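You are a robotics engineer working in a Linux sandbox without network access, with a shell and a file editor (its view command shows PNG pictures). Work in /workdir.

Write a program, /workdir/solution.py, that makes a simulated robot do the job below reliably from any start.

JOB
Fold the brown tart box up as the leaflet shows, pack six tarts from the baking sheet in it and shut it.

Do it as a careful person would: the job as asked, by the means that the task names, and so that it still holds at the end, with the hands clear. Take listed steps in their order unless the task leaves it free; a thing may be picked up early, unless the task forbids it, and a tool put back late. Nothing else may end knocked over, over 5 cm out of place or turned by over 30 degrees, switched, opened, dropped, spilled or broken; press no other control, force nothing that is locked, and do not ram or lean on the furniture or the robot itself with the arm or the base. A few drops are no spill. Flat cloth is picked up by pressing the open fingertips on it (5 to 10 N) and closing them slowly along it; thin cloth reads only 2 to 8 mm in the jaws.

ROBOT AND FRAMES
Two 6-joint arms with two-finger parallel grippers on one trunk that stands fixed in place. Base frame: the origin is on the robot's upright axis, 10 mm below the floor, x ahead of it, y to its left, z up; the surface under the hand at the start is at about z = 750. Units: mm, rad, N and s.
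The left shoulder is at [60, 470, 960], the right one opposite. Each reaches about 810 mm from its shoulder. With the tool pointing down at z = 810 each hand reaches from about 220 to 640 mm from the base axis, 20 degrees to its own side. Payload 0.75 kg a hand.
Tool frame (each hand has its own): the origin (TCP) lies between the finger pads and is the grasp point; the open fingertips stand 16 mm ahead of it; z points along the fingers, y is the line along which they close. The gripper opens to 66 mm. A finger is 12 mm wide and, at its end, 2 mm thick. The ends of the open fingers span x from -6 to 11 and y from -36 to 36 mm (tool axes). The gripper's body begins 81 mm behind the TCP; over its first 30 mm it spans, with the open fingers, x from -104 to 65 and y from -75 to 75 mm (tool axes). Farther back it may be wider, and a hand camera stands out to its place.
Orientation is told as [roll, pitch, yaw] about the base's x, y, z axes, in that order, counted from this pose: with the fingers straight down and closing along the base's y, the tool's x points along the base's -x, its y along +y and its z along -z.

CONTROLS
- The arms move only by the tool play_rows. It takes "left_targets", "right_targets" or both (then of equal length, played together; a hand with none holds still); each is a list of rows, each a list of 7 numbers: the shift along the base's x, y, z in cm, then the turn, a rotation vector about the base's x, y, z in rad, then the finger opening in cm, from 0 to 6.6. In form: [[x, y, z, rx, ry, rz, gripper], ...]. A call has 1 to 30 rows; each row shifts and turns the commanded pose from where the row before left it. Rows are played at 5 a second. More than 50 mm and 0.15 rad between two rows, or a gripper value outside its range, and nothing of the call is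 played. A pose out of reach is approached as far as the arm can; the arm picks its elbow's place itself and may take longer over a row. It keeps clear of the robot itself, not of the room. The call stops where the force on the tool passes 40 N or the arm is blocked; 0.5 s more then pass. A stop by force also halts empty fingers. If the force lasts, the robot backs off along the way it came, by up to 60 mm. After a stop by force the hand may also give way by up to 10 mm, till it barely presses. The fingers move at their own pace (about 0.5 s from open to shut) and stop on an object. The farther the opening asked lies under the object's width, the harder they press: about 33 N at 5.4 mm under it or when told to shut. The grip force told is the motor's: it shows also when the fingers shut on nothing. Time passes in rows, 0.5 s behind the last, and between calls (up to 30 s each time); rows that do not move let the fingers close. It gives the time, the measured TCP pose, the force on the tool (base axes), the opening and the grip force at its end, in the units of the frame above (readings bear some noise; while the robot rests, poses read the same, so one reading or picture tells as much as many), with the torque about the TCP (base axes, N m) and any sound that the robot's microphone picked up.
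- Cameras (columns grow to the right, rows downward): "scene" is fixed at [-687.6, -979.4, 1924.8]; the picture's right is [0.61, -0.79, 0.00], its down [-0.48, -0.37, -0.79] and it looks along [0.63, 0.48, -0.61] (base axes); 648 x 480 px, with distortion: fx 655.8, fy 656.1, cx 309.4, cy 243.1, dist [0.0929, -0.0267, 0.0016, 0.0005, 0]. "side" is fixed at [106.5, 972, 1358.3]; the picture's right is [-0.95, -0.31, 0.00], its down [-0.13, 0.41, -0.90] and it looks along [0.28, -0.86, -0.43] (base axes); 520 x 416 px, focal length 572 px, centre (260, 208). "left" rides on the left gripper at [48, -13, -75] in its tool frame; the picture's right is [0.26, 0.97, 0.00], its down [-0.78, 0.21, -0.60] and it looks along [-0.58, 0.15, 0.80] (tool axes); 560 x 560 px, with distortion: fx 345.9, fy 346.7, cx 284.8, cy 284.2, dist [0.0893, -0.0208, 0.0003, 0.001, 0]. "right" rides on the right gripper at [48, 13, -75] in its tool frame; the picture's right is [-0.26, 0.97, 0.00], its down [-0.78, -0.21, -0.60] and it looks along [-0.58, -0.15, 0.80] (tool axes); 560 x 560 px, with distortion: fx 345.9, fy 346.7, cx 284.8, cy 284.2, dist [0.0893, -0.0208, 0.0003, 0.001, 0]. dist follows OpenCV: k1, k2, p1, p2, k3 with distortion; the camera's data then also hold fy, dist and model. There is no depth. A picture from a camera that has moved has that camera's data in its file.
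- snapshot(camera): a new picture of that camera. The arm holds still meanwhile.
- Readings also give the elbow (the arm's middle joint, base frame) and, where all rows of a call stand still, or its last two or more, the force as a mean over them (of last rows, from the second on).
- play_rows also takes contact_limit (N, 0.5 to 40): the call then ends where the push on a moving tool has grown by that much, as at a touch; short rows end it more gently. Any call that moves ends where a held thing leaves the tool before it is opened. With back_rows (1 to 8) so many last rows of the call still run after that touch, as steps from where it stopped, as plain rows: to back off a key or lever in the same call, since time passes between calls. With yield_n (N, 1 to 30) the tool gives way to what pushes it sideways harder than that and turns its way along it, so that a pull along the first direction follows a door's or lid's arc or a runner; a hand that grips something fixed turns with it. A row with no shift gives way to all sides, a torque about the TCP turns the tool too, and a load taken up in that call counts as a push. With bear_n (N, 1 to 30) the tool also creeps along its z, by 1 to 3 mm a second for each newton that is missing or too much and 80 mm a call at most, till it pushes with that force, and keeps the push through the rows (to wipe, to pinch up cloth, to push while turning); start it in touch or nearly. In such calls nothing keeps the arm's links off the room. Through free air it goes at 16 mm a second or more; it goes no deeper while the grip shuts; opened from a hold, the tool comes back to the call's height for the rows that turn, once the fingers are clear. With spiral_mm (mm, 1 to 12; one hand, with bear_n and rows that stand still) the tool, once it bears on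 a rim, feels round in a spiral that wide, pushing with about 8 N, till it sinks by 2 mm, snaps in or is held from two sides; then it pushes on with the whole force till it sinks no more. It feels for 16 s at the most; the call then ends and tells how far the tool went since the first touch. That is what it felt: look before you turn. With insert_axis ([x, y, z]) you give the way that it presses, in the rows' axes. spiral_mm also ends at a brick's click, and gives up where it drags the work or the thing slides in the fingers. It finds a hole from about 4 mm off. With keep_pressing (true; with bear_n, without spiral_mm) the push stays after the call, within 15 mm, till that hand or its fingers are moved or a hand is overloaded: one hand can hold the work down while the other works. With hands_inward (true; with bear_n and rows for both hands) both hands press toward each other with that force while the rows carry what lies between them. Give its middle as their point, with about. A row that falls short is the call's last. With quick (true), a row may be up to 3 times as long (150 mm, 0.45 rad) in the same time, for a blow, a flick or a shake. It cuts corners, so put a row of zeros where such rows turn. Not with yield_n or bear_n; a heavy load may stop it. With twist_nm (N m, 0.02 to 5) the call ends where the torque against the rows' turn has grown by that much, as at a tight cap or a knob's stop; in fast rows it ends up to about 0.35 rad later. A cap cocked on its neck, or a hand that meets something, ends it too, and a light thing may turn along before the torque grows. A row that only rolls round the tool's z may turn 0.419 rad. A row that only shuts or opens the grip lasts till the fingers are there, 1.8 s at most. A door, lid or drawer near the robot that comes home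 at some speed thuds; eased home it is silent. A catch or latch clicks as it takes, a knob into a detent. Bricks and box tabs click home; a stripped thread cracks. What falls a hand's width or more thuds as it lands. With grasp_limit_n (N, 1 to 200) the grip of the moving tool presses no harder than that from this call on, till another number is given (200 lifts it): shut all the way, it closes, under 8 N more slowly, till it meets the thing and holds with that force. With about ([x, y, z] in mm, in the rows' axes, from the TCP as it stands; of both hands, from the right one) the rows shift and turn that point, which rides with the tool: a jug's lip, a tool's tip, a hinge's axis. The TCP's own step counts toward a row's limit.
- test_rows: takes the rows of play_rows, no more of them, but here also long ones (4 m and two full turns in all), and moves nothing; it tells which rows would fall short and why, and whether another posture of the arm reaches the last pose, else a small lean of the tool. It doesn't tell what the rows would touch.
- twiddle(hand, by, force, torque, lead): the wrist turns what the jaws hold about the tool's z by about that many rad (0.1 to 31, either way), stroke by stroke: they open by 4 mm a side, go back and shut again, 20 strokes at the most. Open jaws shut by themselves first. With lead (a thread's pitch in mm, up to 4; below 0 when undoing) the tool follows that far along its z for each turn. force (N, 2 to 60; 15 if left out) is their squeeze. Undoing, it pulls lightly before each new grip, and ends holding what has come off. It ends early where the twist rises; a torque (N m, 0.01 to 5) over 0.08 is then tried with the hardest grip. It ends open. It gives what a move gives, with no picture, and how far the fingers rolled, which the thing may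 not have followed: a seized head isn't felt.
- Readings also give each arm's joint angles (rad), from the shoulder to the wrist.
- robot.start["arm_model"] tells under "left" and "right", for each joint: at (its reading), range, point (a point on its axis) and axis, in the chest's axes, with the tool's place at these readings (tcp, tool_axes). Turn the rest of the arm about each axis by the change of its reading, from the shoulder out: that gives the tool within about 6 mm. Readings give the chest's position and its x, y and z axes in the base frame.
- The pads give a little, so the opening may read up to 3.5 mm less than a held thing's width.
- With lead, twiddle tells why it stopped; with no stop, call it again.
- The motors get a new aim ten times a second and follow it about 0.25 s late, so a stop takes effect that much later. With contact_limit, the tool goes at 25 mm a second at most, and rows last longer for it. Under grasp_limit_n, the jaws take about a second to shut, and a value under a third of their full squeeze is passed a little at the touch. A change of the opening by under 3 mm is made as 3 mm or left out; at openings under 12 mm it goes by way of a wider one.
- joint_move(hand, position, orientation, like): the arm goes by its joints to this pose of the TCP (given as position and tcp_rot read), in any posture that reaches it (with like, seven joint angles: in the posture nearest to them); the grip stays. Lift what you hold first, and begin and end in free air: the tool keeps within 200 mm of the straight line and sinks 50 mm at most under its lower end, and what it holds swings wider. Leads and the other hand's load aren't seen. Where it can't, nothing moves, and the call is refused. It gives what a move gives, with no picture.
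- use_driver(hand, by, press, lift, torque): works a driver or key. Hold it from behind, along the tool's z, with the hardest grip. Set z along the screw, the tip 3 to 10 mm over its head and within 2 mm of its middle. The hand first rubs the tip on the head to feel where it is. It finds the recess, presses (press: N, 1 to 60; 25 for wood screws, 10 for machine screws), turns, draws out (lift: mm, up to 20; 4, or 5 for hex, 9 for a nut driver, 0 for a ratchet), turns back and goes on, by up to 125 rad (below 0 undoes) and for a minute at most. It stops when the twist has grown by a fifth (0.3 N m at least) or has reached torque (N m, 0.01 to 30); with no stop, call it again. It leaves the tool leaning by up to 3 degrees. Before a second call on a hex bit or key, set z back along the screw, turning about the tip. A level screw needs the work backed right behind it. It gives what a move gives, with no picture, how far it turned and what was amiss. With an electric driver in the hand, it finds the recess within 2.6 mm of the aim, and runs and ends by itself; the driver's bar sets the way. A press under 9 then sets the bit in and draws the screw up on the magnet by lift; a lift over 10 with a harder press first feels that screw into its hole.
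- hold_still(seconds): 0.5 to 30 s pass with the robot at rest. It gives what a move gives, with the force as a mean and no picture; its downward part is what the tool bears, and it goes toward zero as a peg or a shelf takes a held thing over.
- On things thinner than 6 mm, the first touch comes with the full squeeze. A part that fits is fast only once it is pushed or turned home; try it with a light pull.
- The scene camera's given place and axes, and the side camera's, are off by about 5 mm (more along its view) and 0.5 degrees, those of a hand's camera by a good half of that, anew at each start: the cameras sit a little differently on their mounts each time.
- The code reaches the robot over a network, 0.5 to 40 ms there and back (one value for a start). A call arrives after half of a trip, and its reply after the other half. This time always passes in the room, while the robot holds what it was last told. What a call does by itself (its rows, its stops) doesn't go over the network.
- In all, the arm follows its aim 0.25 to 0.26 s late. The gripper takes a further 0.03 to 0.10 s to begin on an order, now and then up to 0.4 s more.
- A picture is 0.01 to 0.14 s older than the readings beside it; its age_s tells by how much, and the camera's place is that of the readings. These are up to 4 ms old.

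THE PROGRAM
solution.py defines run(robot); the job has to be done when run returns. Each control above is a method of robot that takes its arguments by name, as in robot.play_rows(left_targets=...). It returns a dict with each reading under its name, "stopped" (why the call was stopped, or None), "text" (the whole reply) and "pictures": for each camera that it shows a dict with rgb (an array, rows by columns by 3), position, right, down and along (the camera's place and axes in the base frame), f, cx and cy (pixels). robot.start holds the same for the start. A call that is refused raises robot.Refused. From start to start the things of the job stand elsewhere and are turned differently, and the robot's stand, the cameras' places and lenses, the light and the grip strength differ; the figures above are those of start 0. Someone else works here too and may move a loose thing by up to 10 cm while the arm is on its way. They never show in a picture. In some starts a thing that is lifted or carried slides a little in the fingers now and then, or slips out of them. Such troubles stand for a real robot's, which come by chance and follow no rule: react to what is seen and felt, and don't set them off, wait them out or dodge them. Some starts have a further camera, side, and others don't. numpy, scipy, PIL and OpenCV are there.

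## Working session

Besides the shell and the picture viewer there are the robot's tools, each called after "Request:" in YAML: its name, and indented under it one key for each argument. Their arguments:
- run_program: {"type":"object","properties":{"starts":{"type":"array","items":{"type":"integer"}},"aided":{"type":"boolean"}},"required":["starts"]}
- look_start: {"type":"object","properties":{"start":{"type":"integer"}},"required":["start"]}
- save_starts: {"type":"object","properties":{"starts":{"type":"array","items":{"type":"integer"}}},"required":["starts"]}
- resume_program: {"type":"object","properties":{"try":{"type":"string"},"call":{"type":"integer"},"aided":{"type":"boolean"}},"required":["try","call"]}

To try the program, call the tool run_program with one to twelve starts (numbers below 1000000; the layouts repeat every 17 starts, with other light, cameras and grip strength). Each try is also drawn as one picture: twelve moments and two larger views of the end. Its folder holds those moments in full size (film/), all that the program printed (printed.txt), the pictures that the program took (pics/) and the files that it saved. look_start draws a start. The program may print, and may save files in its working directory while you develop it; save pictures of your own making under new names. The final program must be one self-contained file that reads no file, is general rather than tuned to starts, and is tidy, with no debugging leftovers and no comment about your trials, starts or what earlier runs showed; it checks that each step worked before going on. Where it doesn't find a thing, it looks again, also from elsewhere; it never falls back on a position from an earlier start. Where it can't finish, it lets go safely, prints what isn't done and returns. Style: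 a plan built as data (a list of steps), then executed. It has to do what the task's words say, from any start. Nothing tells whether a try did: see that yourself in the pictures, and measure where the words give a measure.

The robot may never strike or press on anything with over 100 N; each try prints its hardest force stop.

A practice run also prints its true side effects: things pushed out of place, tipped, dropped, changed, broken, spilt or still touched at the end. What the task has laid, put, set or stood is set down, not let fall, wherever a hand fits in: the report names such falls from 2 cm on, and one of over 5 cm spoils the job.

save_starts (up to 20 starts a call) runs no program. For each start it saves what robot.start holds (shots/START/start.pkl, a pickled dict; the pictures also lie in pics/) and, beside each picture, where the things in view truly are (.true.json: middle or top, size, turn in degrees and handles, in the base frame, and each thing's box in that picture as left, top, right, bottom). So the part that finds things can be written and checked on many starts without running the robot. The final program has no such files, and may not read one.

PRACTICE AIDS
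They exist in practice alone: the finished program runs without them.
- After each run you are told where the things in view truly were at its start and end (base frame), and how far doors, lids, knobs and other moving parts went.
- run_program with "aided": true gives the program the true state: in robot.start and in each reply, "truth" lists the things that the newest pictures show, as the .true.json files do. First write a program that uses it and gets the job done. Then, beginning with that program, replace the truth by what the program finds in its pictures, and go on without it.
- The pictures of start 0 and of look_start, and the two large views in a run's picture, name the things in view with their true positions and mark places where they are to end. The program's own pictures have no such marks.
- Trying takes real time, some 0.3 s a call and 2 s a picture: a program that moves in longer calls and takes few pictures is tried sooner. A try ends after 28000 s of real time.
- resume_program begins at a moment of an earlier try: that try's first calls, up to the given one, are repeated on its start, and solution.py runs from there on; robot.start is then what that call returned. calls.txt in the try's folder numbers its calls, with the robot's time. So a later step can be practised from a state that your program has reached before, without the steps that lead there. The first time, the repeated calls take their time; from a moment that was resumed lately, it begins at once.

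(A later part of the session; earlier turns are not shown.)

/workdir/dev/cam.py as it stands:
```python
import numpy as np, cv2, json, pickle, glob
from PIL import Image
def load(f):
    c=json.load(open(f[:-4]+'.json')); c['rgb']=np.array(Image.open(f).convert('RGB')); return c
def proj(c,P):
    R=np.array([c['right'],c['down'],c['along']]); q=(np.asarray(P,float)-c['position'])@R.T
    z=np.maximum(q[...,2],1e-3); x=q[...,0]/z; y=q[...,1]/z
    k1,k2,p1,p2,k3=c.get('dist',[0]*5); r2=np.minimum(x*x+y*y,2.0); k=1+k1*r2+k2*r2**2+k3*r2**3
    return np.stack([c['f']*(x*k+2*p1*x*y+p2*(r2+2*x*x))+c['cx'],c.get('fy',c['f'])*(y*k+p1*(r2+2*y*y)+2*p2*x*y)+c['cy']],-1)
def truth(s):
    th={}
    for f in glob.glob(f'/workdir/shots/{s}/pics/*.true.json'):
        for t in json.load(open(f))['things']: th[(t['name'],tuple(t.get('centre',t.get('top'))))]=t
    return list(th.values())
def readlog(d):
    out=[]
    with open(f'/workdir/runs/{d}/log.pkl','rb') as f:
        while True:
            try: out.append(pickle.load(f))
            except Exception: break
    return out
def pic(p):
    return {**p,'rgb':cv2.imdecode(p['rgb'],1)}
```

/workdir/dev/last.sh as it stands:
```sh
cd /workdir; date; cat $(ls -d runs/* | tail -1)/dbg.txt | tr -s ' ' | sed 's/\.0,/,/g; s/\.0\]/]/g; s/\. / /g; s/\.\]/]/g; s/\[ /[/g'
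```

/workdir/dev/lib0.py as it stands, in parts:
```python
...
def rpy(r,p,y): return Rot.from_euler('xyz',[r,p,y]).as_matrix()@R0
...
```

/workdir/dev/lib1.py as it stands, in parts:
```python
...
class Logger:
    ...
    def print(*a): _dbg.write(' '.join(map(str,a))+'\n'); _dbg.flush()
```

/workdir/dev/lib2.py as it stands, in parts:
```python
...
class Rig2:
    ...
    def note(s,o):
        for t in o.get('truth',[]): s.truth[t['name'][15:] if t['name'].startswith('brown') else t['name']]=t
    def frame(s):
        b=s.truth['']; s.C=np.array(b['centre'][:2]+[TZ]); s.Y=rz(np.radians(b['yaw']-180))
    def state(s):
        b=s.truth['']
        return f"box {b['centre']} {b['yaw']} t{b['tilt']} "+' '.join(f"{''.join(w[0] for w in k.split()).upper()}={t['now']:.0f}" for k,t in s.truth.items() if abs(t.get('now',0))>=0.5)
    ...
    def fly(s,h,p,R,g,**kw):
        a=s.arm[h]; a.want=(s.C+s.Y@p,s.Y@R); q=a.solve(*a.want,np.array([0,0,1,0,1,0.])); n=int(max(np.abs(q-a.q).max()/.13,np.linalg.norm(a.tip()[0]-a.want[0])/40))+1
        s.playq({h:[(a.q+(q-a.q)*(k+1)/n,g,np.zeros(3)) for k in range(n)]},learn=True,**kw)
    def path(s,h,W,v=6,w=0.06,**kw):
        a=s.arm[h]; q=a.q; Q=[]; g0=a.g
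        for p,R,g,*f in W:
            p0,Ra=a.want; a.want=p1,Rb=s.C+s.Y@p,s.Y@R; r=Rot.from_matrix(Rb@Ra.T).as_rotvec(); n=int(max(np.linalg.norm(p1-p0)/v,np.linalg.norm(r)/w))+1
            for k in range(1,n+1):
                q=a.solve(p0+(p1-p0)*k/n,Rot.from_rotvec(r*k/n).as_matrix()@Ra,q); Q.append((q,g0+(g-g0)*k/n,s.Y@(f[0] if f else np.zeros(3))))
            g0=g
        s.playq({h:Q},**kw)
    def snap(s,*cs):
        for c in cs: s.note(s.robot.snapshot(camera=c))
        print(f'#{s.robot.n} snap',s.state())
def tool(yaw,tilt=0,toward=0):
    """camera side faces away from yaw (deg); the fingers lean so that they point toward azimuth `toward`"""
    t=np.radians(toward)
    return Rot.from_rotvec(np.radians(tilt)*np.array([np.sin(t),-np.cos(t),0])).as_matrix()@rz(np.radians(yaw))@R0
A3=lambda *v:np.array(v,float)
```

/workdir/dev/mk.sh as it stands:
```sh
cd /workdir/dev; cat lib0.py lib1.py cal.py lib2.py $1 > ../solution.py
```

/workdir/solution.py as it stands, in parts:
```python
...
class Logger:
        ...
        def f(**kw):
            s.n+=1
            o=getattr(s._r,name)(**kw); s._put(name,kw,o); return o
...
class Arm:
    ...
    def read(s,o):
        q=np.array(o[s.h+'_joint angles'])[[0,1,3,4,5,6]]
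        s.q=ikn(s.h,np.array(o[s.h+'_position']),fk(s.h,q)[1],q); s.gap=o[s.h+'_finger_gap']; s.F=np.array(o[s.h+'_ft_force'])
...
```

View /tmp/m.jpg

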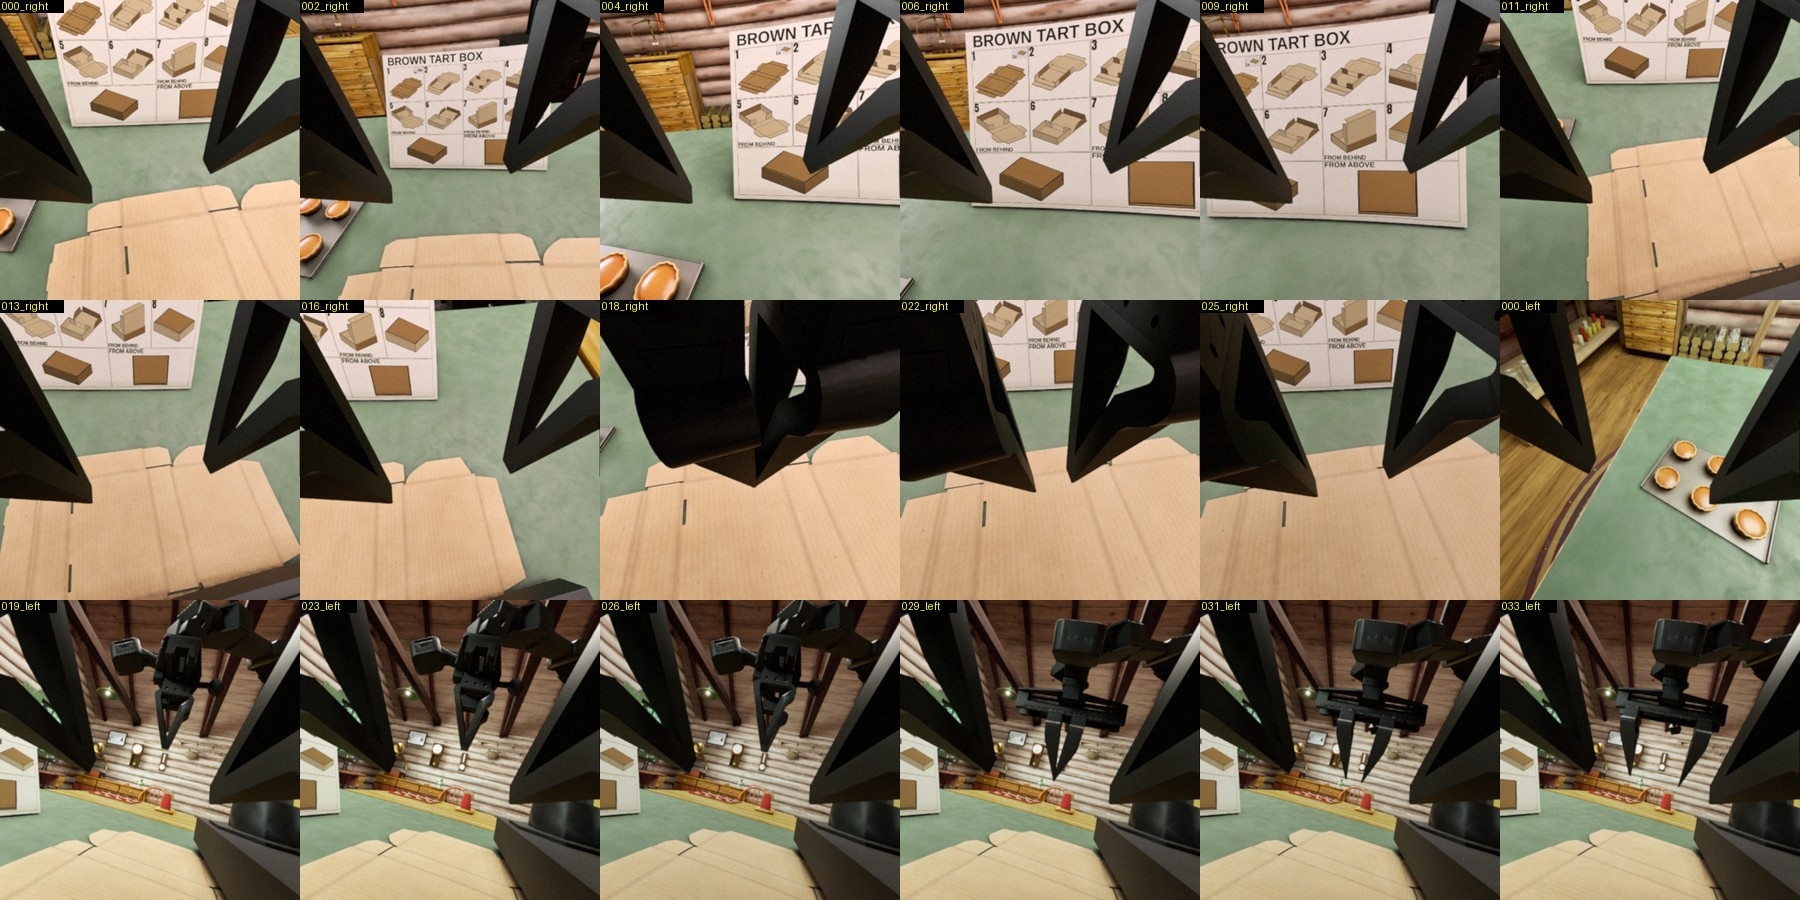

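```bash
cd /workdir; python3 - <<'E'
from PIL import Image
P='runs/002_start0/pics/'
M=Image.new('RGB',(1800,1200))
def put(f,box,at,sz): M.paste(Image.open(P+f).rotate(180).crop(box).resize(sz,Image.LANCZOS),at)
put('019_left.png',(200,50,450,300),(0,0),(600,600))
put('029_left.png',(180,40,450,310),(600,0),(600,600))
put('033_left.png',(180,40,450,310),(1200,0),(600,600))
put('006_right.png',(120,40,480,280),(0,600),(900,600))
put('009_right.png',(100,70,460,310),(900,600),(900,600))
M.save('/tmp/m.jpg',quality=90)
E
```

```text
(no output)
```

View /tmp/m.jpg

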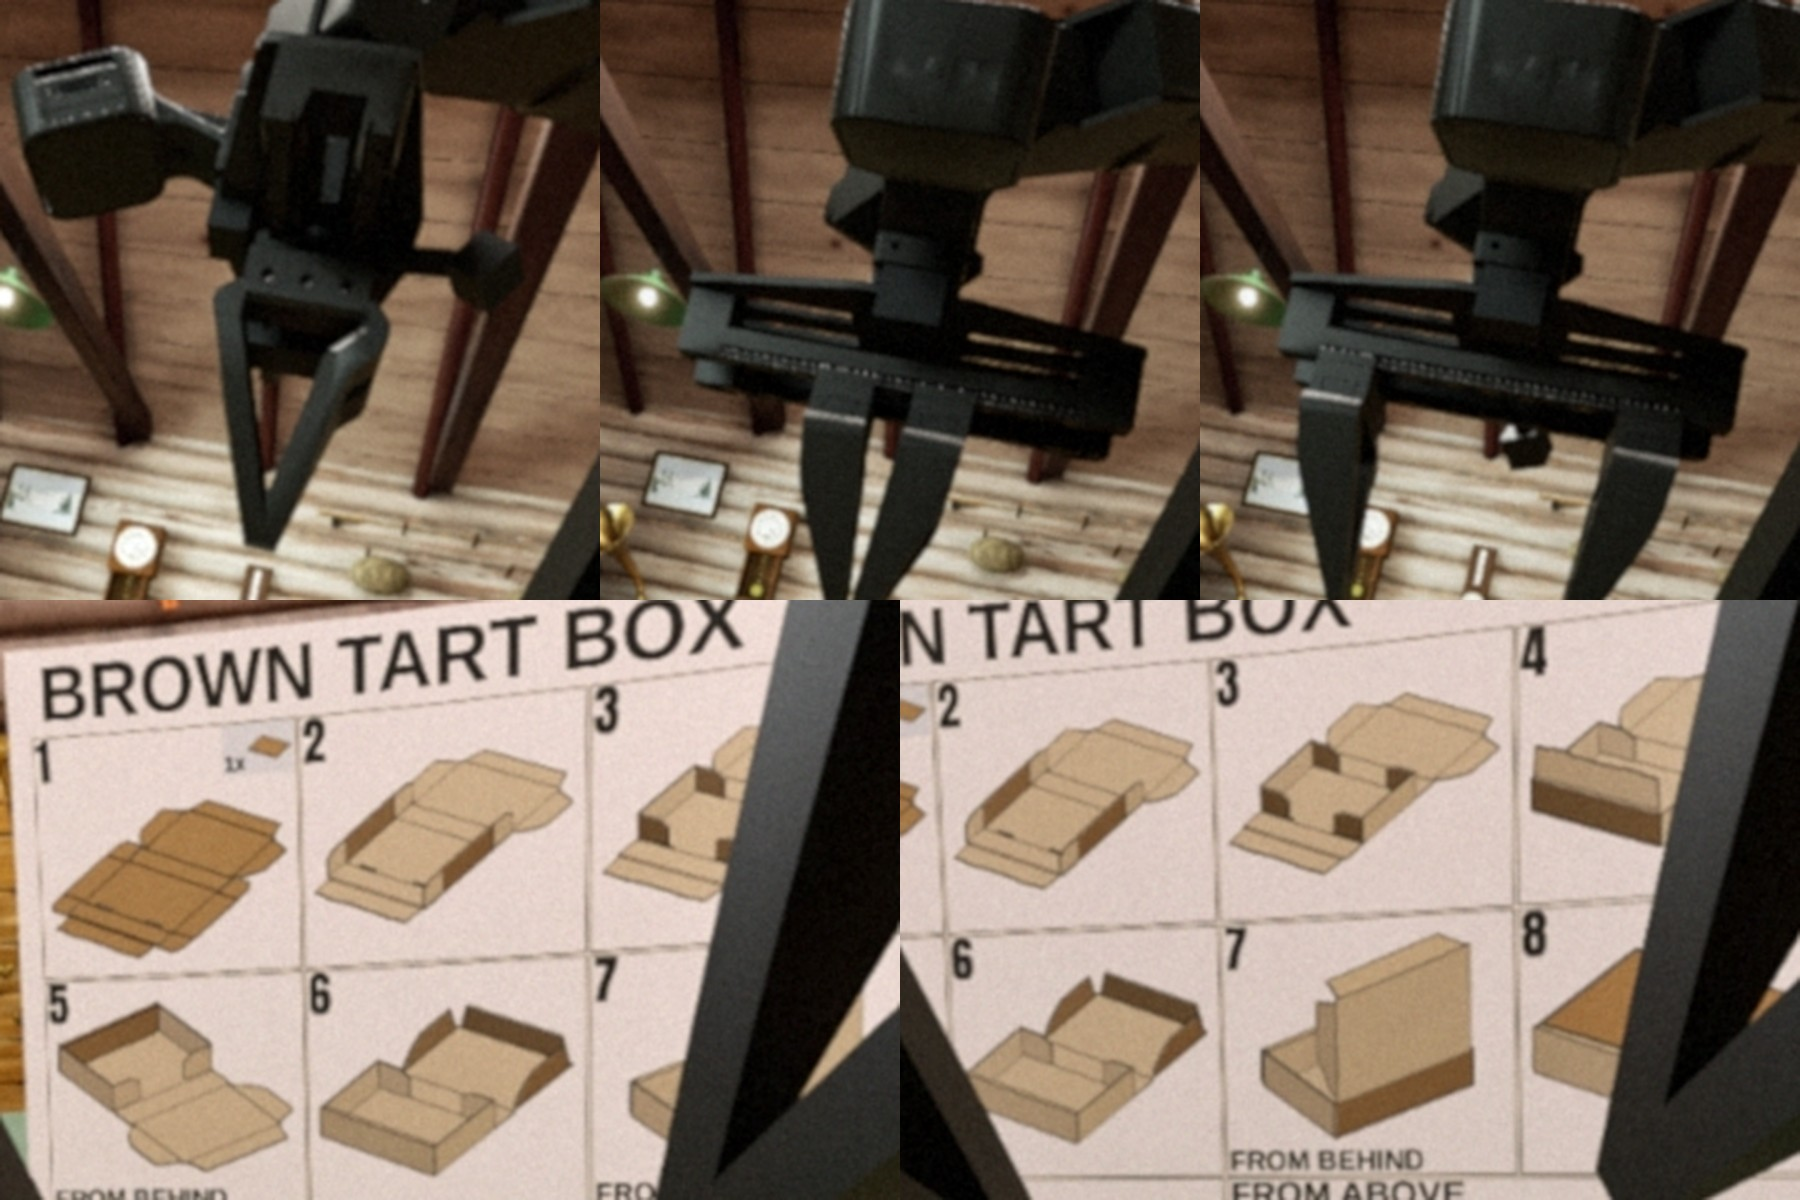

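```bash
cd /workdir; cat > dev/e7.py <<'E'
KEY=398; TZ=740.3
def lift(r,h,crease,az,L,yaw,tilt,stops,push=12,press=7):
    r.frame()
    u=A3(np.cos(np.radians(az)),np.sin(np.radians(az)),0); A=A3(*crease,1.5); Z=A3(0,0,1)
    R=tool(yaw,-tilt,az); y=R[:,1]*np.sign(R[:,1]@u); G=60
    def at(a,z,f=A3(0,0,0)): return (A+u*a+Z*(z-1.5)-y*G/2,R,G,f)
    def arc(t,rad,f=0):
        c,s=np.cos(np.radians(t)),np.sin(np.radians(t))
        return at(rad*c+1.5*s,1.5+rad*s-1.5*c,-f*(u*c+Z*s))
    r.fly(h,*at(L+7,70)[:3],quiet=True); r.path(h,[at(L+7,8)],quiet=True); r.path(h,[at(L+7,0,-Z*press)],v=3)
    r.path(h,[at(L,0,-Z*press-u*5),at(L,0,-Z*press-u*(push+4))],v=3)
    for t in (5,10,20,30,40):
        r.path(h,[arc(t,L,push)],v=3)
    r.snap(h,'scene')
    for t in stops:
        r.path(h,[arc(t-10,L-10),arc(t,L-10)],v=5)
        r.path(h,[arc(t-20,L-10),arc(t-40,L-10)]+([arc(t-60,L-10)] if t>70 else []),v=5)
    for k in range(3):
        r.note(r.robot.hold_still(seconds=5)); print(r.state())
    r.path(h,[at(L,100)],v=12,quiet=True)
def hold(r,h,p,R,f):
    r.fly(h,A3(*p,70),R,0,quiet=True); r.path(h,[(A3(*p,8),R,0)],quiet=True); r.path(h,[(A3(*p,3),R,0,A3(0,0,-f))],v=3)
def run(robot):
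    robot=Logger(robot); r=Rig2(robot); r.frame()
    for p,y,t in (([0,-100,200],0,10),([60,-250,120],30,30),([-50,0,220],-20,0),([-100,-250,250],10,20)):
        r.fly('right',A3(*p),tool(y,t,90),66,quiet=True)
    for p,y,t in (([0,300,200],0,10),([0,150,120],-30,20),([-50,250,220],-20,0),([-80,100,150],10,20)):
        r.fly('left',A3(*p),tool(y,t,-90),66,quiet=True)
    R=tool(-150,22,-70); hold(r,'left',(-90,40),R,18)
    lift(r,'right',(106.4,35),0,51.2,-90,10,(55,70,90,110,130))
    r.path('left',[(A3(-90,40,100),R,0)],v=12,quiet=True)
    r.snap('right','scene')
E
sh dev/mk.sh e7.py
```

```text
(no output)
```

Request:
run_program:
  starts: [5]
  aided: true

```text
start 5: the program crashed; ended at 29 s after 13 calls; force stops 0; side effects: tart box is still touched; picture: runs/008_start5/film.png
truly, at the start (base frame, mm): brown tart box middle [398.0, -130.0, 742.0], turned -178.0 degrees; tart middle [463.0, 313.0, 754.0], turned 78.0 degrees; brown tart box inside top [398.0, -132.0, 743.0], turned -178.0 degrees; tart middle [568.0, 272.0, 754.0], turned 41.0 degrees; tart middle [594.0, 202.0, 754.0], turned -33.0 degrees; tart middle [543.0, 341.0, 754.0], turned 115.0 degrees; tart middle [515.0, 173.0, 754.0], turned -70.0 degrees; tart middle [489.0, 243.0, 754.0], turned 4.0 degrees; brown tart box front wall middle [395.0, -23.0, 742.0], turned to -0.0 degrees (shut 90.0, open 0.0); brown tart box wall top middle [394.0, 6.0, 742.0], turned to -0.0 degrees (shut 90.0, open 0.0); brown tart box inner wall middle [393.0, 34.0, 742.0], turned to -0.0 degrees (shut 90.0, open 0.0); brown tart box right front ear middle [263.0, -27.0, 742.0], turned to -0.0 degrees (shut 90.0, open 0.0); brown tart box right side middle [266.0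, -134.0, 742.0], turned to 0.0 degrees (shut 90.0, open 0.0); baking sheet middle [529.0, 257.0, 745.0], turned 20.0 degrees; brown tart box left front ear middle [527.0, -19.0, 742.0], turned to -0.0 degrees (shut 90.0, open 0.0); brown tart box left side middle [530.0, -126.0, 742.0], turned to 0.0 degrees (shut 90.0, open 0.0)
truly, at the end (base frame, mm): brown tart box middle [398.0, -130.0, 742.0], turned -178.0 degrees; tart middle [463.0, 313.0, 754.0], turned 78.0 degrees; brown tart box inside top [398.0, -132.0, 743.0], turned -178.0 degrees; tart middle [568.0, 272.0, 754.0], turned 41.0 degrees; tart middle [594.0, 202.0, 754.0], turned -33.0 degrees; tart middle [543.0, 341.0, 754.0], turned 115.0 degrees; tart middle [515.0, 173.0, 754.0], turned -70.0 degrees; tart middle [489.0, 243.0, 754.0], turned 4.0 degrees; brown tart box right side middle [266.0, -134.0, 742.0], turned to 0.0 degrees (shut 90.0, open 0.0); brown tart box right front ear middle [263.0, -27.0, 742.0], turned to 0.0 degrees (shut 90.0, open 0.0); brown tart box front wall middle [395.0, -23.0, 742.0], turned to 0.0 degrees (shut 90.0, open 0.0); brown tart box wall top middle [394.0, 6.0, 742.0], turned to 0.0 degrees (shut 90.0, open 0.0); brown tart box inner wall middle [393.0, 34.0, 742.0], turned to 0.0 degrees (shut 90.0, open 0.0); brown tart box right back ear middle [269.0, -241.0, 742.0], turned to 0.0 degrees (shut 90.0, open 0.0); brown tart box back wall middle [401.0, -238.0, 742.0], turned to 0.0 degrees (shut 90.0, open 0.0); brown tart box left side middle [530.0, -126.0, 742.0], turned to -0.0 degrees (shut 90.0, open 0.0)
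truly, parts that move: brown tart box front wall turns from 90 (shut) to 0 (open) degrees: -0 at the start, -0 to -0 on the way, 0 at the end; brown tart box wall top turns from 90 (shut) to 0 (open) degrees: -0 at the start, -0 to -0 on the way, 0 at the end; brown tart box inner wall turns from 90 (shut) to 0 (open) degrees: -0 at the start, -0 to -0 on the way, 0 at the end; brown tart box right front ear turns from 90 (shut) to 0 (open) degrees: -0 at the start, -0 to -0 on the way, 0 at the end; brown tart box right side turns from 90 (shut) to 0 (open) degrees: 0 at the start, 0 to 0 on the way, 0 at the end; brown tart box left front ear turns from 90 (shut) to 0 (open) degrees: -0 at the start, -0 to -0 on the way, -0 at the end; brown tart box left side turns from 90 (shut) to 0 (open) degrees: 0 at the start, 0 to 0 on the way, -0 at the end; brown tart box back wall turns from 90 (shut) to 0 (open) degrees: -0 at the start, -0 to -0 on the way, 0 at the end
Traceback (most recent call last):
  File "solution.py", line 186, in run
    lift(r,'right',(106.4,35),0,51.2,-90,10,(55,70,90,110,130))
    ~~~~^^^^^^^^^^^^^^^^^^^^^^^^^^^^^^^^^^^^^^^^^^^^^^^^^^^^^^^
  File "solution.py", line 166, in lift
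    r.fly(h,*at(L+7,70)[:3],quiet=True); r.path(h,[at(L+7,8)],quiet=True); r.path(h,[at(L+7,0,-Z*press)],v=3)
    ~~~~~^^^^^^^^^^^^^^^^^^^^^^^^^^^^^^
  File "solution.py", line 139, in fly
    a=s.arm[h]; a.want=(s.C+s.Y@p,s.Y@R); q=a.solve(*a.want,np.array([0,0,1,0,1,0.])); n=int(max(np.abs(q-a.q).max()/.13,np.linalg.norm(a.tip()[0]-a.want[0])/40))+1
                                            ~~~~~~~^^^^^^^^^^^^^^^^^^^^^^^^^^^^^^^^^^
  File "solution.py", line 91, in solve
    def solve(s,p,R,near): return ikn(s.h,p-16*R[:,2]-s.cal[6:9],R,near)-s.cal[:6]
                                  ~~~^^^^^^^^^^^^^^^^^^^^^^^^^^^^^^^^^^^
  File "solution.py", line 75, in ikn
    if q is None: raise ValueError('out of reach')
                  ^^^^^^^^^^^^^^^^^^^^^^^^^^^^^^^^
ValueError: out of reach
```

```bash
cd /workdir; sh dev/last.sh | cut -c1-200
```

```text
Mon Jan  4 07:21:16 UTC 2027
#13 l [-90.4 42.2 3.6] e [-0.4 2.2 0.6] F [-5 9 18] g 0.0 25.9 box [398, -130, 742] -178.0 t0 
```

```bash
cd /workdir; cat > dev/dry.py <<'E'
"""dry run of solution.py on an ideal robot with the truth of a saved start: catches reach errors and near hands"""
import sys,pickle,os,runpy,numpy as np
sys.path.insert(0,'/workdir/dev')
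from cam import truth
from scipy.spatial.transform import Rotation as Rot
from scipy.spatial import cKDTree
R0=np.diag([-1.,1,-1])
def box(x,y,z,d=10):
    g=[np.linspace(a,b,int(abs(b-a)/d)+2) for a,b in (x,y,z)]; return np.stack(np.meshgrid(*g),-1).reshape(-1,3)
BODY=np.r_[box((-30,30),(-75,75),(-135,-81)),box((-106,-30),(-22,22),(-135,-88)),box((30,65),(-25,25),(-95,-68)),box((-30,30),(-32,32),(-230,-135))]
class Fake:
    class Refused(Exception): pass
    def __init__(s,n):
        s.start=pickle.load(open(f'/workdir/shots/{n}/start.pkl','rb')); s.start['truth']=truth(n); s.n=0; s.t=0
        s.p={h:[np.array(s.start[h+'_position']),Rot.from_euler('xyz',s.start[h+'_tcp_rot']).as_matrix()@R0,66] for h in ('left','right')}
        s.q={h:np.array(s.start[h+'_joint angles'])[[0,1,3,4,5,6]] for h in s.p}
    def out(s):
        o=dict(s.start); o['text']=''; o['stopped']=None; s.n+=1; o['clock']=s.t
        for h,(p,R,g) in s.p.items():
            o[h+'_position']=list(p); o[h+'_tcp_rot']=list(Rot.from_matrix(R@R0).as_euler('xyz')); o[h+'_finger_gap']=g; o[h+'_joint angles']=list(np.insert(s.q[h],2,0))
        return o
    def step(s):
        P=[]
        for h,(p,R,g) in s.p.items():
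            s.q[h]=M['ikn'](h,p,R,s.q[h]); P.append(p+BODY@R.T)
        return cKDTree(P[0]).query(P[1])[0].min()
    def play_rows(s,**k):
        d=1e9
        for i in range(len(k.get('left_targets') or k['right_targets'])):
            for h in s.p:
                if h+'_targets' in k:
                    r=np.array(k[h+'_targets'][i]); a=s.p[h]; a[0]=a[0]+10*r[:3]; a[1]=Rot.from_rotvec(r[3:6]).as_matrix()@a[1]; a[2]=10*r[6]
                    assert 0<=r[6]<=6.6,r
            d=min(d,s.step()); s.t+=.2
        s.t+=.5
        if d<25: print('call',s.n+1,'hands',round(d),'mm apart')
        return s.out()
    def joint_move(s,hand,position,orientation,**k):
        s.p[hand][:2]=np.array(position),Rot.from_euler('xyz',orientation).as_matrix()@R0; s.step(); return s.out()
    def snapshot(s,**k): return s.out()
    def hold_still(s,**k): return s.out()
os.makedirs('/tmp/dry',exist_ok=True); os.chdir('/tmp/dry'); open('printed.txt','w')
M=runpy.run_path('/workdir/solution.py'); f=Fake(int(sys.argv[1])); M['run'](f); print('ok',f.n,'calls',round(f.t),'s')
E
python3 - <<'E'
s=open('/workdir/dev/e7.py').read()
s=s.replace("R=tool(-150,22,-70); hold(r,'left',(-90,40),R,18)","R=tool(0,30,-70); hold(r,'left',(60,60),R,18)").replace("lift(r,'right',(106.4,35),0,51.2,-90,10,","lift(r,'right',(-106.4,50),180,51.2,-90,10,").replace("A3(-90,40,100)","A3(60,60,100)")
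open('/workdir/dev/e7.py','w').write(s)
E
sh dev/mk.sh e7.py; python3 dev/dry.py 5
```

```text
call 29 hands 22 mm apart
call 31 hands 15 mm apart
call 32 hands 17 mm apart
call 33 hands 7 mm apart
call 34 hands 10 mm apart
ok 41 calls 64 s
```

```bash
cd /workdir; sed -i "s/R=tool(0,30,-70); hold(r,'left',(60,60),R,18)/R=tool(0,35,-85); hold(r,'left',(85,60),R,18)/; s/A3(60,60,100)/A3(85,60,100)/" dev/e7.py; sh dev/mk.sh e7.py; python3 dev/dry.py 5
```

```text
ok 41 calls 65 s
```

Request:
run_program:
  starts: [5]
  aided: true

```text
start 5: the program ran to its end; ended at 84 s after 41 calls; force stops 0; side effects: none; picture: runs/009_start5/film.png
truly, at the start (base frame, mm): brown tart box middle [398.0, -130.0, 742.0], turned -178.0 degrees; tart middle [463.0, 313.0, 754.0], turned 78.0 degrees; brown tart box inside top [398.0, -132.0, 743.0], turned -178.0 degrees; tart middle [568.0, 272.0, 754.0], turned 41.0 degrees; tart middle [594.0, 202.0, 754.0], turned -33.0 degrees; tart middle [543.0, 341.0, 754.0], turned 115.0 degrees; tart middle [515.0, 173.0, 754.0], turned -70.0 degrees; tart middle [489.0, 243.0, 754.0], turned 4.0 degrees; brown tart box front wall middle [395.0, -23.0, 742.0], turned to -0.0 degrees (shut 90.0, open 0.0); brown tart box wall top middle [394.0, 6.0, 742.0], turned to -0.0 degrees (shut 90.0, open 0.0); brown tart box inner wall middle [393.0, 34.0, 742.0], turned to -0.0 degrees (shut 90.0, open 0.0); brown tart box right front ear middle [263.0, -27.0, 742.0], turned to -0.0 degrees (shut 90.0, open 0.0); brown tart box right side middle [266.0, -134.0, 742.0], turned to 0.0 degrees (shut 90.0, open 0.0); baking sheet middle [529.0, 257.0, 745.0], turned 20.0 degrees; brown tart box left front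 ear middle [527.0, -19.0, 742.0], turned to -0.0 degrees (shut 90.0, open 0.0); brown tart box left side middle [530.0, -126.0, 742.0], turned to 0.0 degrees (shut 90.0, open 0.0)
truly, at the end (base frame, mm): brown tart box middle [397.0, -130.0, 742.0], turned -178.0 degrees; tart middle [463.0, 313.0, 754.0], turned 78.0 degrees; brown tart box inside top [398.0, -132.0, 743.0], turned -178.0 degrees; tart middle [568.0, 272.0, 754.0], turned 41.0 degrees; tart middle [594.0, 202.0, 754.0], turned -33.0 degrees; tart middle [543.0, 341.0, 754.0], turned 115.0 degrees; tart middle [515.0, 173.0, 754.0], turned -70.0 degrees; tart middle [489.0, 243.0, 754.0], turned 4.0 degrees; brown tart box left front ear middle [526.0, -18.0, 742.0], turned to 0.0 degrees (shut 90.0, open 0.0); brown tart box left side middle [530.0, -126.0, 742.0], turned to 0.0 degrees (shut 90.0, open 0.0); brown tart box front wall middle [394.0, -23.0, 742.0], turned to 0.0 degrees (shut 90.0, open 0.0); brown tart box right front ear middle [262.0, -27.0, 742.0], turned to 0.0 degrees (shut 90.0, open 0.0); brown tart box right side middle [265.0, -134.0, 742.0], turned to 0.0 degrees (shut 90.0, open 0.0); brown tart box wall top middle [393.0, 6.0, 742.0], turned to -0.0 degrees (shut 90.0, open 0.0); brown tart box inner wall middle [392.0, 34.0, 742.0], turned to -0.0 degrees (shut 90.0, open 0.0); brown tart box right back ear middle [269.0, -241.0, 742.0], turned to 0.0 degrees (shut 90.0, open 0.0)
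truly, parts that move: brown tart box front wall turns from 90 (shut) to 0 (open) degrees: -0 at the start, -0 to -0 on the way, 0 at the end; brown tart box wall top turns from 90 (shut) to 0 (open) degrees: -0 at the start, -0 to -0 on the way, -0 at the end; brown tart box inner wall turns from 90 (shut) to 0 (open) degrees: -0 at the start, -0 to -0 on the way, -0 at the end; brown tart box right front ear turns from 90 (shut) to 0 (open) degrees: -0 at the start, -0 to -0 on the way, 0 at the end; brown tart box right side turns from 90 (shut) to 0 (open) degrees: 0 at the start, 0 to 0 on the way, 0 at the end; brown tart box left front ear turns from 90 (shut) to 0 (open) degrees: -0 at the start, -0 to -0 on the way, 0 at the end; brown tart box left side turns from 90 (shut) to 0 (open) degrees: 0 at the start, 0 to 0 on the way, 0 at the end; brown tart box back wall turns from 90 (shut) to 0 (open) degrees: -0 at the start, -0 to -0 on the way, -0 at the end
```

```bash
cd /workdir; sh dev/last.sh | cut -c1-200
```

```text
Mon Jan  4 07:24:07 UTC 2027
#13 l [86.4 63.2 2.8] e [1.4 3.2 -0.2] F [-4 2 18] g 0.0 25.4 box [398, -130, 742] -178.0 t0 
 TEXT right hand out of reach, approached as far as the arm can: row 11 (row 11: the arm would meet the robot's body; short by 5.0 mm and 0.0 rad)
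 TEXT right hand out of reach, approached as far as the arm can: row 1 (row 1: the arm would meet the robot's body; short by 8.0 mm and 0.017 rad)
#16 r [-134.4 49.5 17.6] e [0.6 -0.5 12.4] F [0 1 3] g 60.1 0.1 box [398, -130, 742] -178.0 t0 
#17 r [-72.9 27.2 23.6] e [55.2 -22.8 18.4] F [-2 -5 3] g 60.1 0.1 box [398, -130, 742] -178.0 t0 
#18 r [-85.9 39.2 31.3] e [42.1 -10.8 21.6] F [3 5 -6] g 60.1 0.0 box [398, -130, 742] -178.0 t0 
#19 r [-84.7 38.7 34.8] e [42.8 -11.3 20.6] F [-0 0 -5] g 60.1 0.0 box [398, -130, 742] -178.0 t0 
#20 r [-84.8 38.1 42.8] e [40.7 -11.9 20 ] F [-0 -0 -6] g 60.1 0.0 box [398, -130, 742] -178.0 t0 
#21 r [-84.2 38.2 51.1] e [37.7 -11.8 20.1] F [1 3 -6] g 60.1 0.1 box [398, -130, 742] -178.0 t0 
#22 r [-84.7 38.1 56.1] e [32.3 -11.9 17.6] F [-0 -0 -7] g 60.1 0.2 box [398, -130, 742] -178.0 t0 
#24 snap box [398, -130, 742] -178.0 t0 
#25 r [-101.1 55.2 57.8] e [0.6 5.2 18.2] F [-0 -1 -6] g 60.1 0.0 box [398, -130, 742] -178.0 t0 
#26 r [-116.6 53.7 33.2] e [0.5 3.7 17.3] F [1 1 4] g 60.1 0.0 box [398, -130, 742] -178.0 t0 
#27 r [-92 55 61.1] e [0.3 5 16.2] F [-5 -7 0] g 60.1 0.0 box [398, -130, 742] -178.0 t0 
#28 r [-112.1 54.4 43.5] e [1.2 4.4 17.5] F [1 2 3] g 60.1 0.0 box [398, -130, 742] -178.0 t0 
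#29 r [-78.3 53.8 64.7] e [0 3.8 16.8] F [-5 -7 2] g 60.1 0.1 box [398, -130, 742] -178.0 t0 
#30 r [-112 54.4 43.5] e [1.2 4.4 17.5] F [3 2 3] g 60.1 0.0 box [398, -130, 742] -178.0 t0 
#31 r [-64.5 54.2 63.3] e [-0.4 4.2 17.3] F [-6 -8 1] g 60.1 0.1 box [398, -130, 742] -178.0 t0 
#32 r [-104.1 54.3 53.9] e [0.4 4.3 16.6] F [1 2 4] g 60.1 0.0 box [398, -130, 742] -178.0 t0 
#33 r [-52.1 53.4 56.8] e [-0.6 3.4 17.5] F [-5 -7 2] g 60.1 0.1 box [398, -130, 742] -178.0 t0 
#34 r [-91.3 54.1 63 ] e [1 4.1 18.1] F [5 10 -4] g 60.1 0.1 box [398, -130, 742] -178.0 t0 
box [398, -130, 742] -178.0 t0 
box [398, -130, 742] -178.0 t0 
box [398, -130, 742] -178.0 t0 
#41 snap box [397, -130, 742] -178.0 t0 
```

View /workdir/runs/009_start5/film.png

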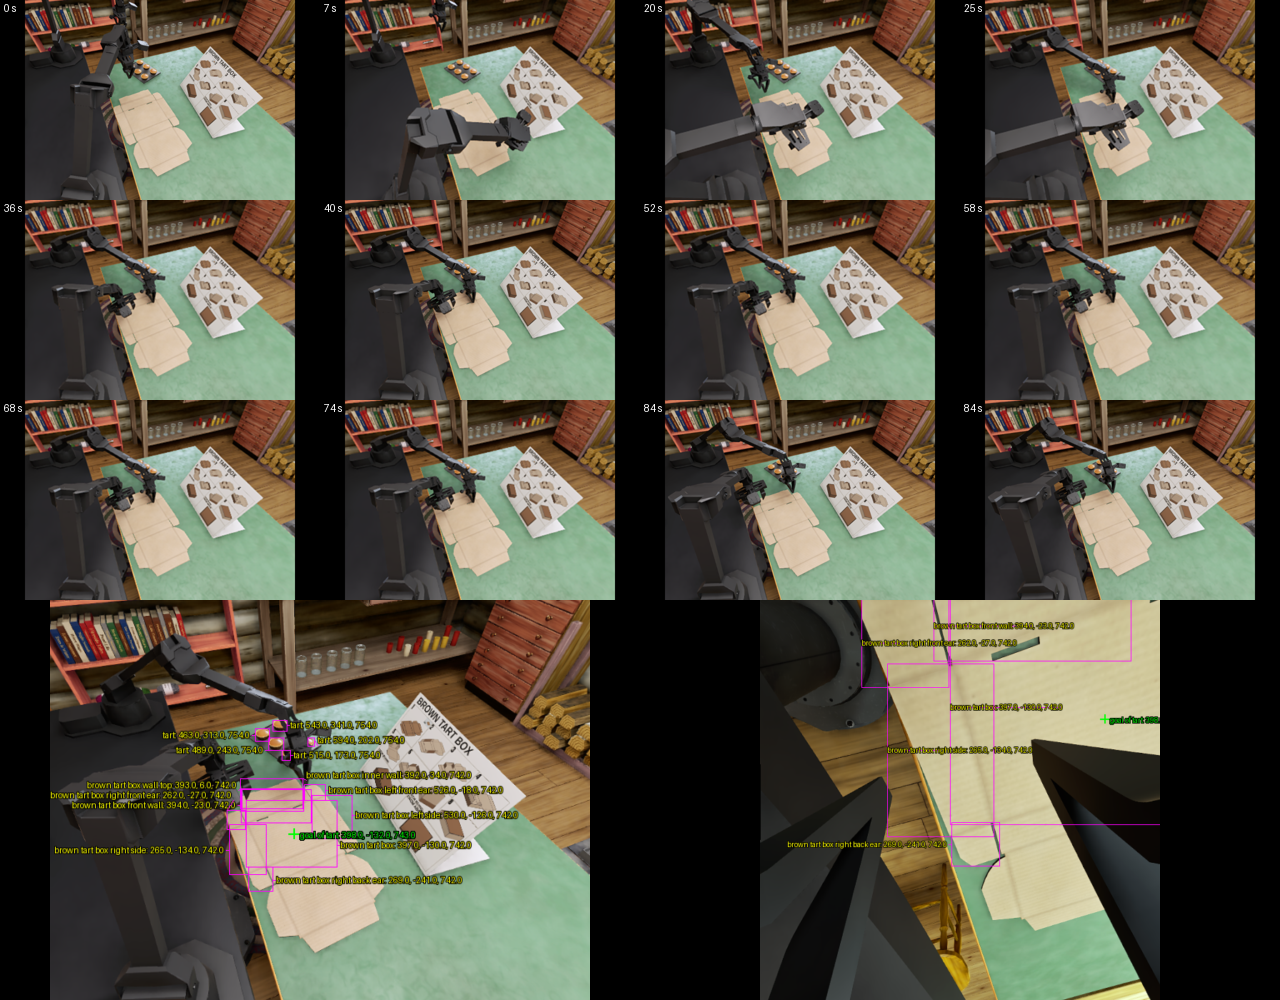

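```bash
cd /workdir; python3 - <<'E'
import sys; sys.path.insert(0,'dev')
from cam import *
L=readlog('009_start5')
for i in (14,15,16,17): print(i,L[i][0],L[i][2]['text'][:1500].replace('\n',' | '))
E
cat dev/top.py
```

```text
14 play_rows clock: 30.3 | left_position: [481.8, -54.4, 762.1] | left_tcp_rot: [-0.604, -0.112, 0.009] | left_ft_force: [-0.3, 1.0, 18.2] | left_moment: [0.0, 0.34, -0.09] | left_finger_gap: 0.0 | left_gripper_force: 26.1 | left_joint angles: [0.796, 1.126, 0.0, 0.82, 0.51, 0.74, 0.468] | left_elbow: [267.2, 257.8, 1035.1] | right_position: [256.6, -88.3, 829.2] | right_tcp_rot: [0.138, 0.016, -1.548] | right_ft_force: [-3.2, -6.2, 1.2] | right_moment: [-0.24, 0.11, -0.07] | right_finger_gap: 60.1 | right_gripper_force: 0.0 | right_joint angles: [1.15, 0.419, 0.0, 1.808, -0.157, 0.848, 2.8] | right_elbow: [132.2, -309.1, 1210.2] | right joints allow a turn about the tool's z of: [0.175, -5.76] | chest position: [-0.4, -0.0, 960.1] | chest axes: [[1.0, 0.0, 0.0003], [0.0, 1.0, 0.0], [-0.0003, 0.0, 1.0]]
15 play_rows clock: 33.0 | left_position: [481.8, -54.4, 762.1] | left_tcp_rot: [-0.604, -0.112, 0.009] | left_ft_force: [0.4, 0.3, 18.6] | left_moment: [-0.03, 0.31, -0.08] | left_finger_gap: 0.0 | left_gripper_force: 25.3 | left_joint angles: [0.796, 1.126, 0.0, 0.82, 0.51, 0.74, 0.468] | left_elbow: [267.2, 257.8, 1035.1] | right_position: [257.8, -88.7, 774.3] | right_tcp_rot: [0.145, 0.009, -1.559] | right_ft_force: [0.2, 1.1, 3.1] | right_moment: [-0.28, 0.13, -0.08] | right_finger_gap: 60.1 | right_gripper_force: 0.1 | right_joint angles: [1.152, 0.541, 0.0, 1.827, -0.195, 0.714, 2.854] | right_elbow: [144.1, -282.1, 1186.1] | right hand out of reach, approached as far as the arm can: row 11 (row 11: the arm would meet the robot's body; short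 by 5.0 mm and 0.0 rad) | right joints allow a turn about the tool's z of: [0.175, -5.76] | chest position: [-0.4, -0.0, 960.1] | chest axes: [[1.0, 0.0, 0.0003], [0.0, 1.0, 0.0], [-0.0003, 0.0, 1.0]]
16 play_rows clock: 33.7 | left_position: [481.8, -54.4, 762.1] | left_tcp_rot: [-0.604, -0.112, 0.009] | left_ft_force: [-1.2, 0.8, 18.3] | left_moment: [-0.08, 0.3, -0.08] | left_finger_gap: 0.0 | left_gripper_force: 26.3 | left_joint angles: [0.796, 1.126, 0.0, 0.82, 0.51, 0.74, 0.468] | left_elbow: [267.2, 257.8, 1035.1] | right_position: [257.8, -88.7, 774.3] | right_tcp_rot: [0.145, 0.009, -1.559] | right_ft_force: [0.4, 0.9, 3.3] | right_moment: [-0.25, 0.08, -0.06] | right_finger_gap: 60.1 | right_gripper_force: 0.1 | right_joint angles: [1.152, 0.541, 0.0, 1.827, -0.195, 0.714, 2.854] | right_elbow: [144.1, -282.1, 1186.1] | right hand out of reach, approached as far as the arm can: row 1 (row 1: the arm would meet the robot's body; short by 8.0 mm and 0.017 rad) | right joints allow a turn about the tool's z of: [0.175, -5.76] | chest position: [-0.4, -0.0, 960.1] | chest axes: [[1.0, 0.0, 0.0003], [0.0, 1.0, 0.0], [-0.0003, 0.0, 1.0]]
17 play_rows clock: 35.0 | left_position: [481.8, -54.4, 762.1] | left_tcp_rot: [-0.604, -0.112, 0.009] | left_ft_force: [-1.6, 0.7, 17.4] | left_moment: [-0.09, 0.24, -0.01] | left_finger_gap: 0.0 | left_gripper_force: 25.7 | left_joint angles: [0.796, 1.126, 0.0, 0.82, 0.51, 0.74, 0.468] | left_elbow: [267.2, 257.8, 1035.1] | right_position: [318.9, -109.4, 779.5] | right_tcp_rot: [0.223, -0.009, -1.548] | right_ft_force: [-1.7, -5.5, 2.7] | right_moment: [-0.17, 0.17, -0.14] | right_finger_gap: 60.1 | right_gripper_force: 0.1 | right_joint angles: [1.035, 0.546, 0.0, 1.805, -0.302, 0.7, 2.803] | right_elbow: [166.0, -292.1, 1185.0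] | right joints allow a turn about the tool's z of: [0.175, -5.76] | chest position: [-0.4, -0.0, 960.1] | chest axes: [[1.0, 0.0, 0.0003], [0.0, 1.0, 0.0], [-0.0003, 0.0, 1.0]]
from cam import *
tiles=[]
for s in range(17):
    d=pickle.load(open(f'/workdir/shots/{s}/start.pkl','rb'))
    b=[t for t in truth(s) if t['name']=='brown tart box'][0]
    z=b['foot_top_z'][0]
    Y,X=np.meshgrid(np.arange(600,-800,-3.),np.arange(850,0,-3.))
    P=np.stack([X,Y,X*0+z],-1)
    c=d['pictures']['scene']
    if c['position'][0]<0: c=d['pictures']['side']
    uv=proj(c,P).astype(np.float32)
    im=cv2.remap(c['rgb'],uv[...,0],uv[...,1],cv2.INTER_LINEAR)
    for y in (470,-470):
        cv2.circle(im,(int((600-y)/3),int((850-60)/3)),200,(255,0,0),1); cv2.circle(im,(int((600-y)/3),int((850-60)/3)),243,(0,0,255),1)
    cv2.line(im,(0,int((850-170)/3)),(500,int((850-170)/3)),(255,255,0),1)
    cv2.putText(im,str(s),(5,20),0,0.7,(255,255,255),2)
    tiles.append(im)
    print(s,d['pictures']['side']['position'],d['pictures']['right']['f'],d['pictures']['left']['f'],d['pictures']['scene']['f'],d['chest position'])
tiles+= [tiles[0]*0]*3
Image.fromarray(np.vstack([np.hstack(tiles[i:i+4]) for i in range(0,20,4)])).save('/workdir/pics/a.jpg',quality=90)
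```

```bash
cd /workdir; cat > dev/e8.py <<'E'
KEY=398; TZ=740.3
def run(robot):
    o=robot.start; p0=np.array(o['right_position']); Rs=rpy(*o['right_tcp_rot'])
    def ok(p,R,show=False):
        a=A3(380,p[1],p[2])
        rows=[np.r_[(a-p0)/10,Rot.from_matrix(R@Rs.T).as_rotvec(),6.6].tolist(),np.r_[(p-a)/10,0,0,0,6.6].tolist()]
        t=robot.test_rows(right_targets=rows)
        if show: print({k:v for k,v in t.items() if k!='pictures'})
        return 'short' not in t['text'] or 'no row' in t['text'].lower()
    ok(A3(300,-100,760),tool(0),1); ok(A3(100,-100,760),tool(0),1)
    for y in (-100,-250):
      for yaw in (0,90):
        out=[]
        for z in (740,755,770,785,800,830,860,900):
            lo,hi=60,316
            for k in range(7):
                m=(lo+hi)/2
                if ok(A3(m,y,z),tool(yaw)): hi=m
                else: lo=m
            out.append((z,hi))
        print(y,yaw,out)
E
sh dev/mk.sh e8.py; cd dev; python3 top.py >/dev/null
```

```text
(no output)
```

Request:
run_program:
  starts: [5]
  aided: true

```text
start 5: the program ran to its end; ended at 2 s after 226 calls; force stops 0; side effects: none; picture: runs/010_start5/film.png
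truly, at the start (base frame, mm): brown tart box middle [398.0, -130.0, 742.0], turned -178.0 degrees; tart middle [463.0, 313.0, 754.0], turned 78.0 degrees; brown tart box inside top [398.0, -132.0, 743.0], turned -178.0 degrees; tart middle [568.0, 272.0, 754.0], turned 41.0 degrees; tart middle [594.0, 202.0, 754.0], turned -33.0 degrees; tart middle [543.0, 341.0, 754.0], turned 115.0 degrees; tart middle [515.0, 173.0, 754.0], turned -70.0 degrees; tart middle [489.0, 243.0, 754.0], turned 4.0 degrees; brown tart box front wall middle [395.0, -23.0, 742.0], turned to -0.0 degrees (shut 90.0, open 0.0); brown tart box wall top middle [394.0, 6.0, 742.0], turned to -0.0 degrees (shut 90.0, open 0.0); brown tart box inner wall middle [393.0, 34.0, 742.0], turned to -0.0 degrees (shut 90.0, open 0.0); brown tart box right front ear middle [263.0, -27.0, 742.0], turned to -0.0 degrees (shut 90.0, open 0.0); brown tart box right side middle [266.0, -134.0, 742.0], turned to 0.0 degrees (shut 90.0, open 0.0); baking sheet middle [529.0, 257.0, 745.0], turned 20.0 degrees; brown tart box left front ear middle [527.0, -19.0, 742.0], turned to -0.0 degrees (shut 90.0, open 0.0); brown tart box left side middle [530.0, -126.0, 742.0], turned to 0.0 degrees (shut 90.0, open 0.0)
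truly, at the end (base frame, mm): brown tart box middle [398.0, -130.0, 742.0], turned -178.0 degrees; tart middle [463.0, 313.0, 754.0], turned 78.0 degrees; brown tart box inside top [398.0, -132.0, 743.0], turned -178.0 degrees; tart middle [568.0, 272.0, 754.0], turned 41.0 degrees; tart middle [594.0, 202.0, 754.0], turned -33.0 degrees; tart middle [543.0, 341.0, 754.0], turned 115.0 degrees; tart middle [515.0, 173.0, 754.0], turned -70.0 degrees; tart middle [489.0, 243.0, 754.0], turned 4.0 degrees; brown tart box front wall middle [395.0, -23.0, 742.0], turned to -0.0 degrees (shut 90.0, open 0.0); brown tart box wall top middle [394.0, 6.0, 742.0], turned to -0.0 degrees (shut 90.0, open 0.0); brown tart box inner wall middle [393.0, 34.0, 742.0], turned to -0.0 degrees (shut 90.0, open 0.0); brown tart box right front ear middle [263.0, -27.0, 742.0], turned to -0.0 degrees (shut 90.0, open 0.0); brown tart box right side middle [266.0, -134.0, 742.0], turned to 0.0 degrees (shut 90.0, open 0.0); baking sheet middle [529.0, 257.0, 745.0], turned 20.0 degrees; brown tart box left front ear middle [527.0, -19.0, 742.0], turned to -0.0 degrees (shut 90.0, open 0.0); brown tart box left side middle [530.0, -126.0, 742.0], turned to 0.0 degrees (shut 90.0, open 0.0)
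truly, parts that move: brown tart box front wall turns from 90 (shut) to 0 (open) degrees: -0 at the start, -0 to -0 on the way, -0 at the end; brown tart box wall top turns from 90 (shut) to 0 (open) degrees: -0 at the start, -0 to -0 on the way, -0 at the end; brown tart box inner wall turns from 90 (shut) to 0 (open) degrees: -0 at the start, -0 to -0 on the way, -0 at the end; brown tart box right front ear turns from 90 (shut) to 0 (open) degrees: -0 at the start, -0 to -0 on the way, -0 at the end; brown tart box right side turns from 90 (shut) to 0 (open) degrees: 0 at the start, 0 to 0 on the way, 0 at the end; brown tart box left front ear turns from 90 (shut) to 0 (open) degrees: -0 at the start, -0 to -0 on the way, -0 at the end; brown tart box left side turns from 90 (shut) to 0 (open) degrees: 0 at the start, 0 to 0 on the way, 0 at the end
```

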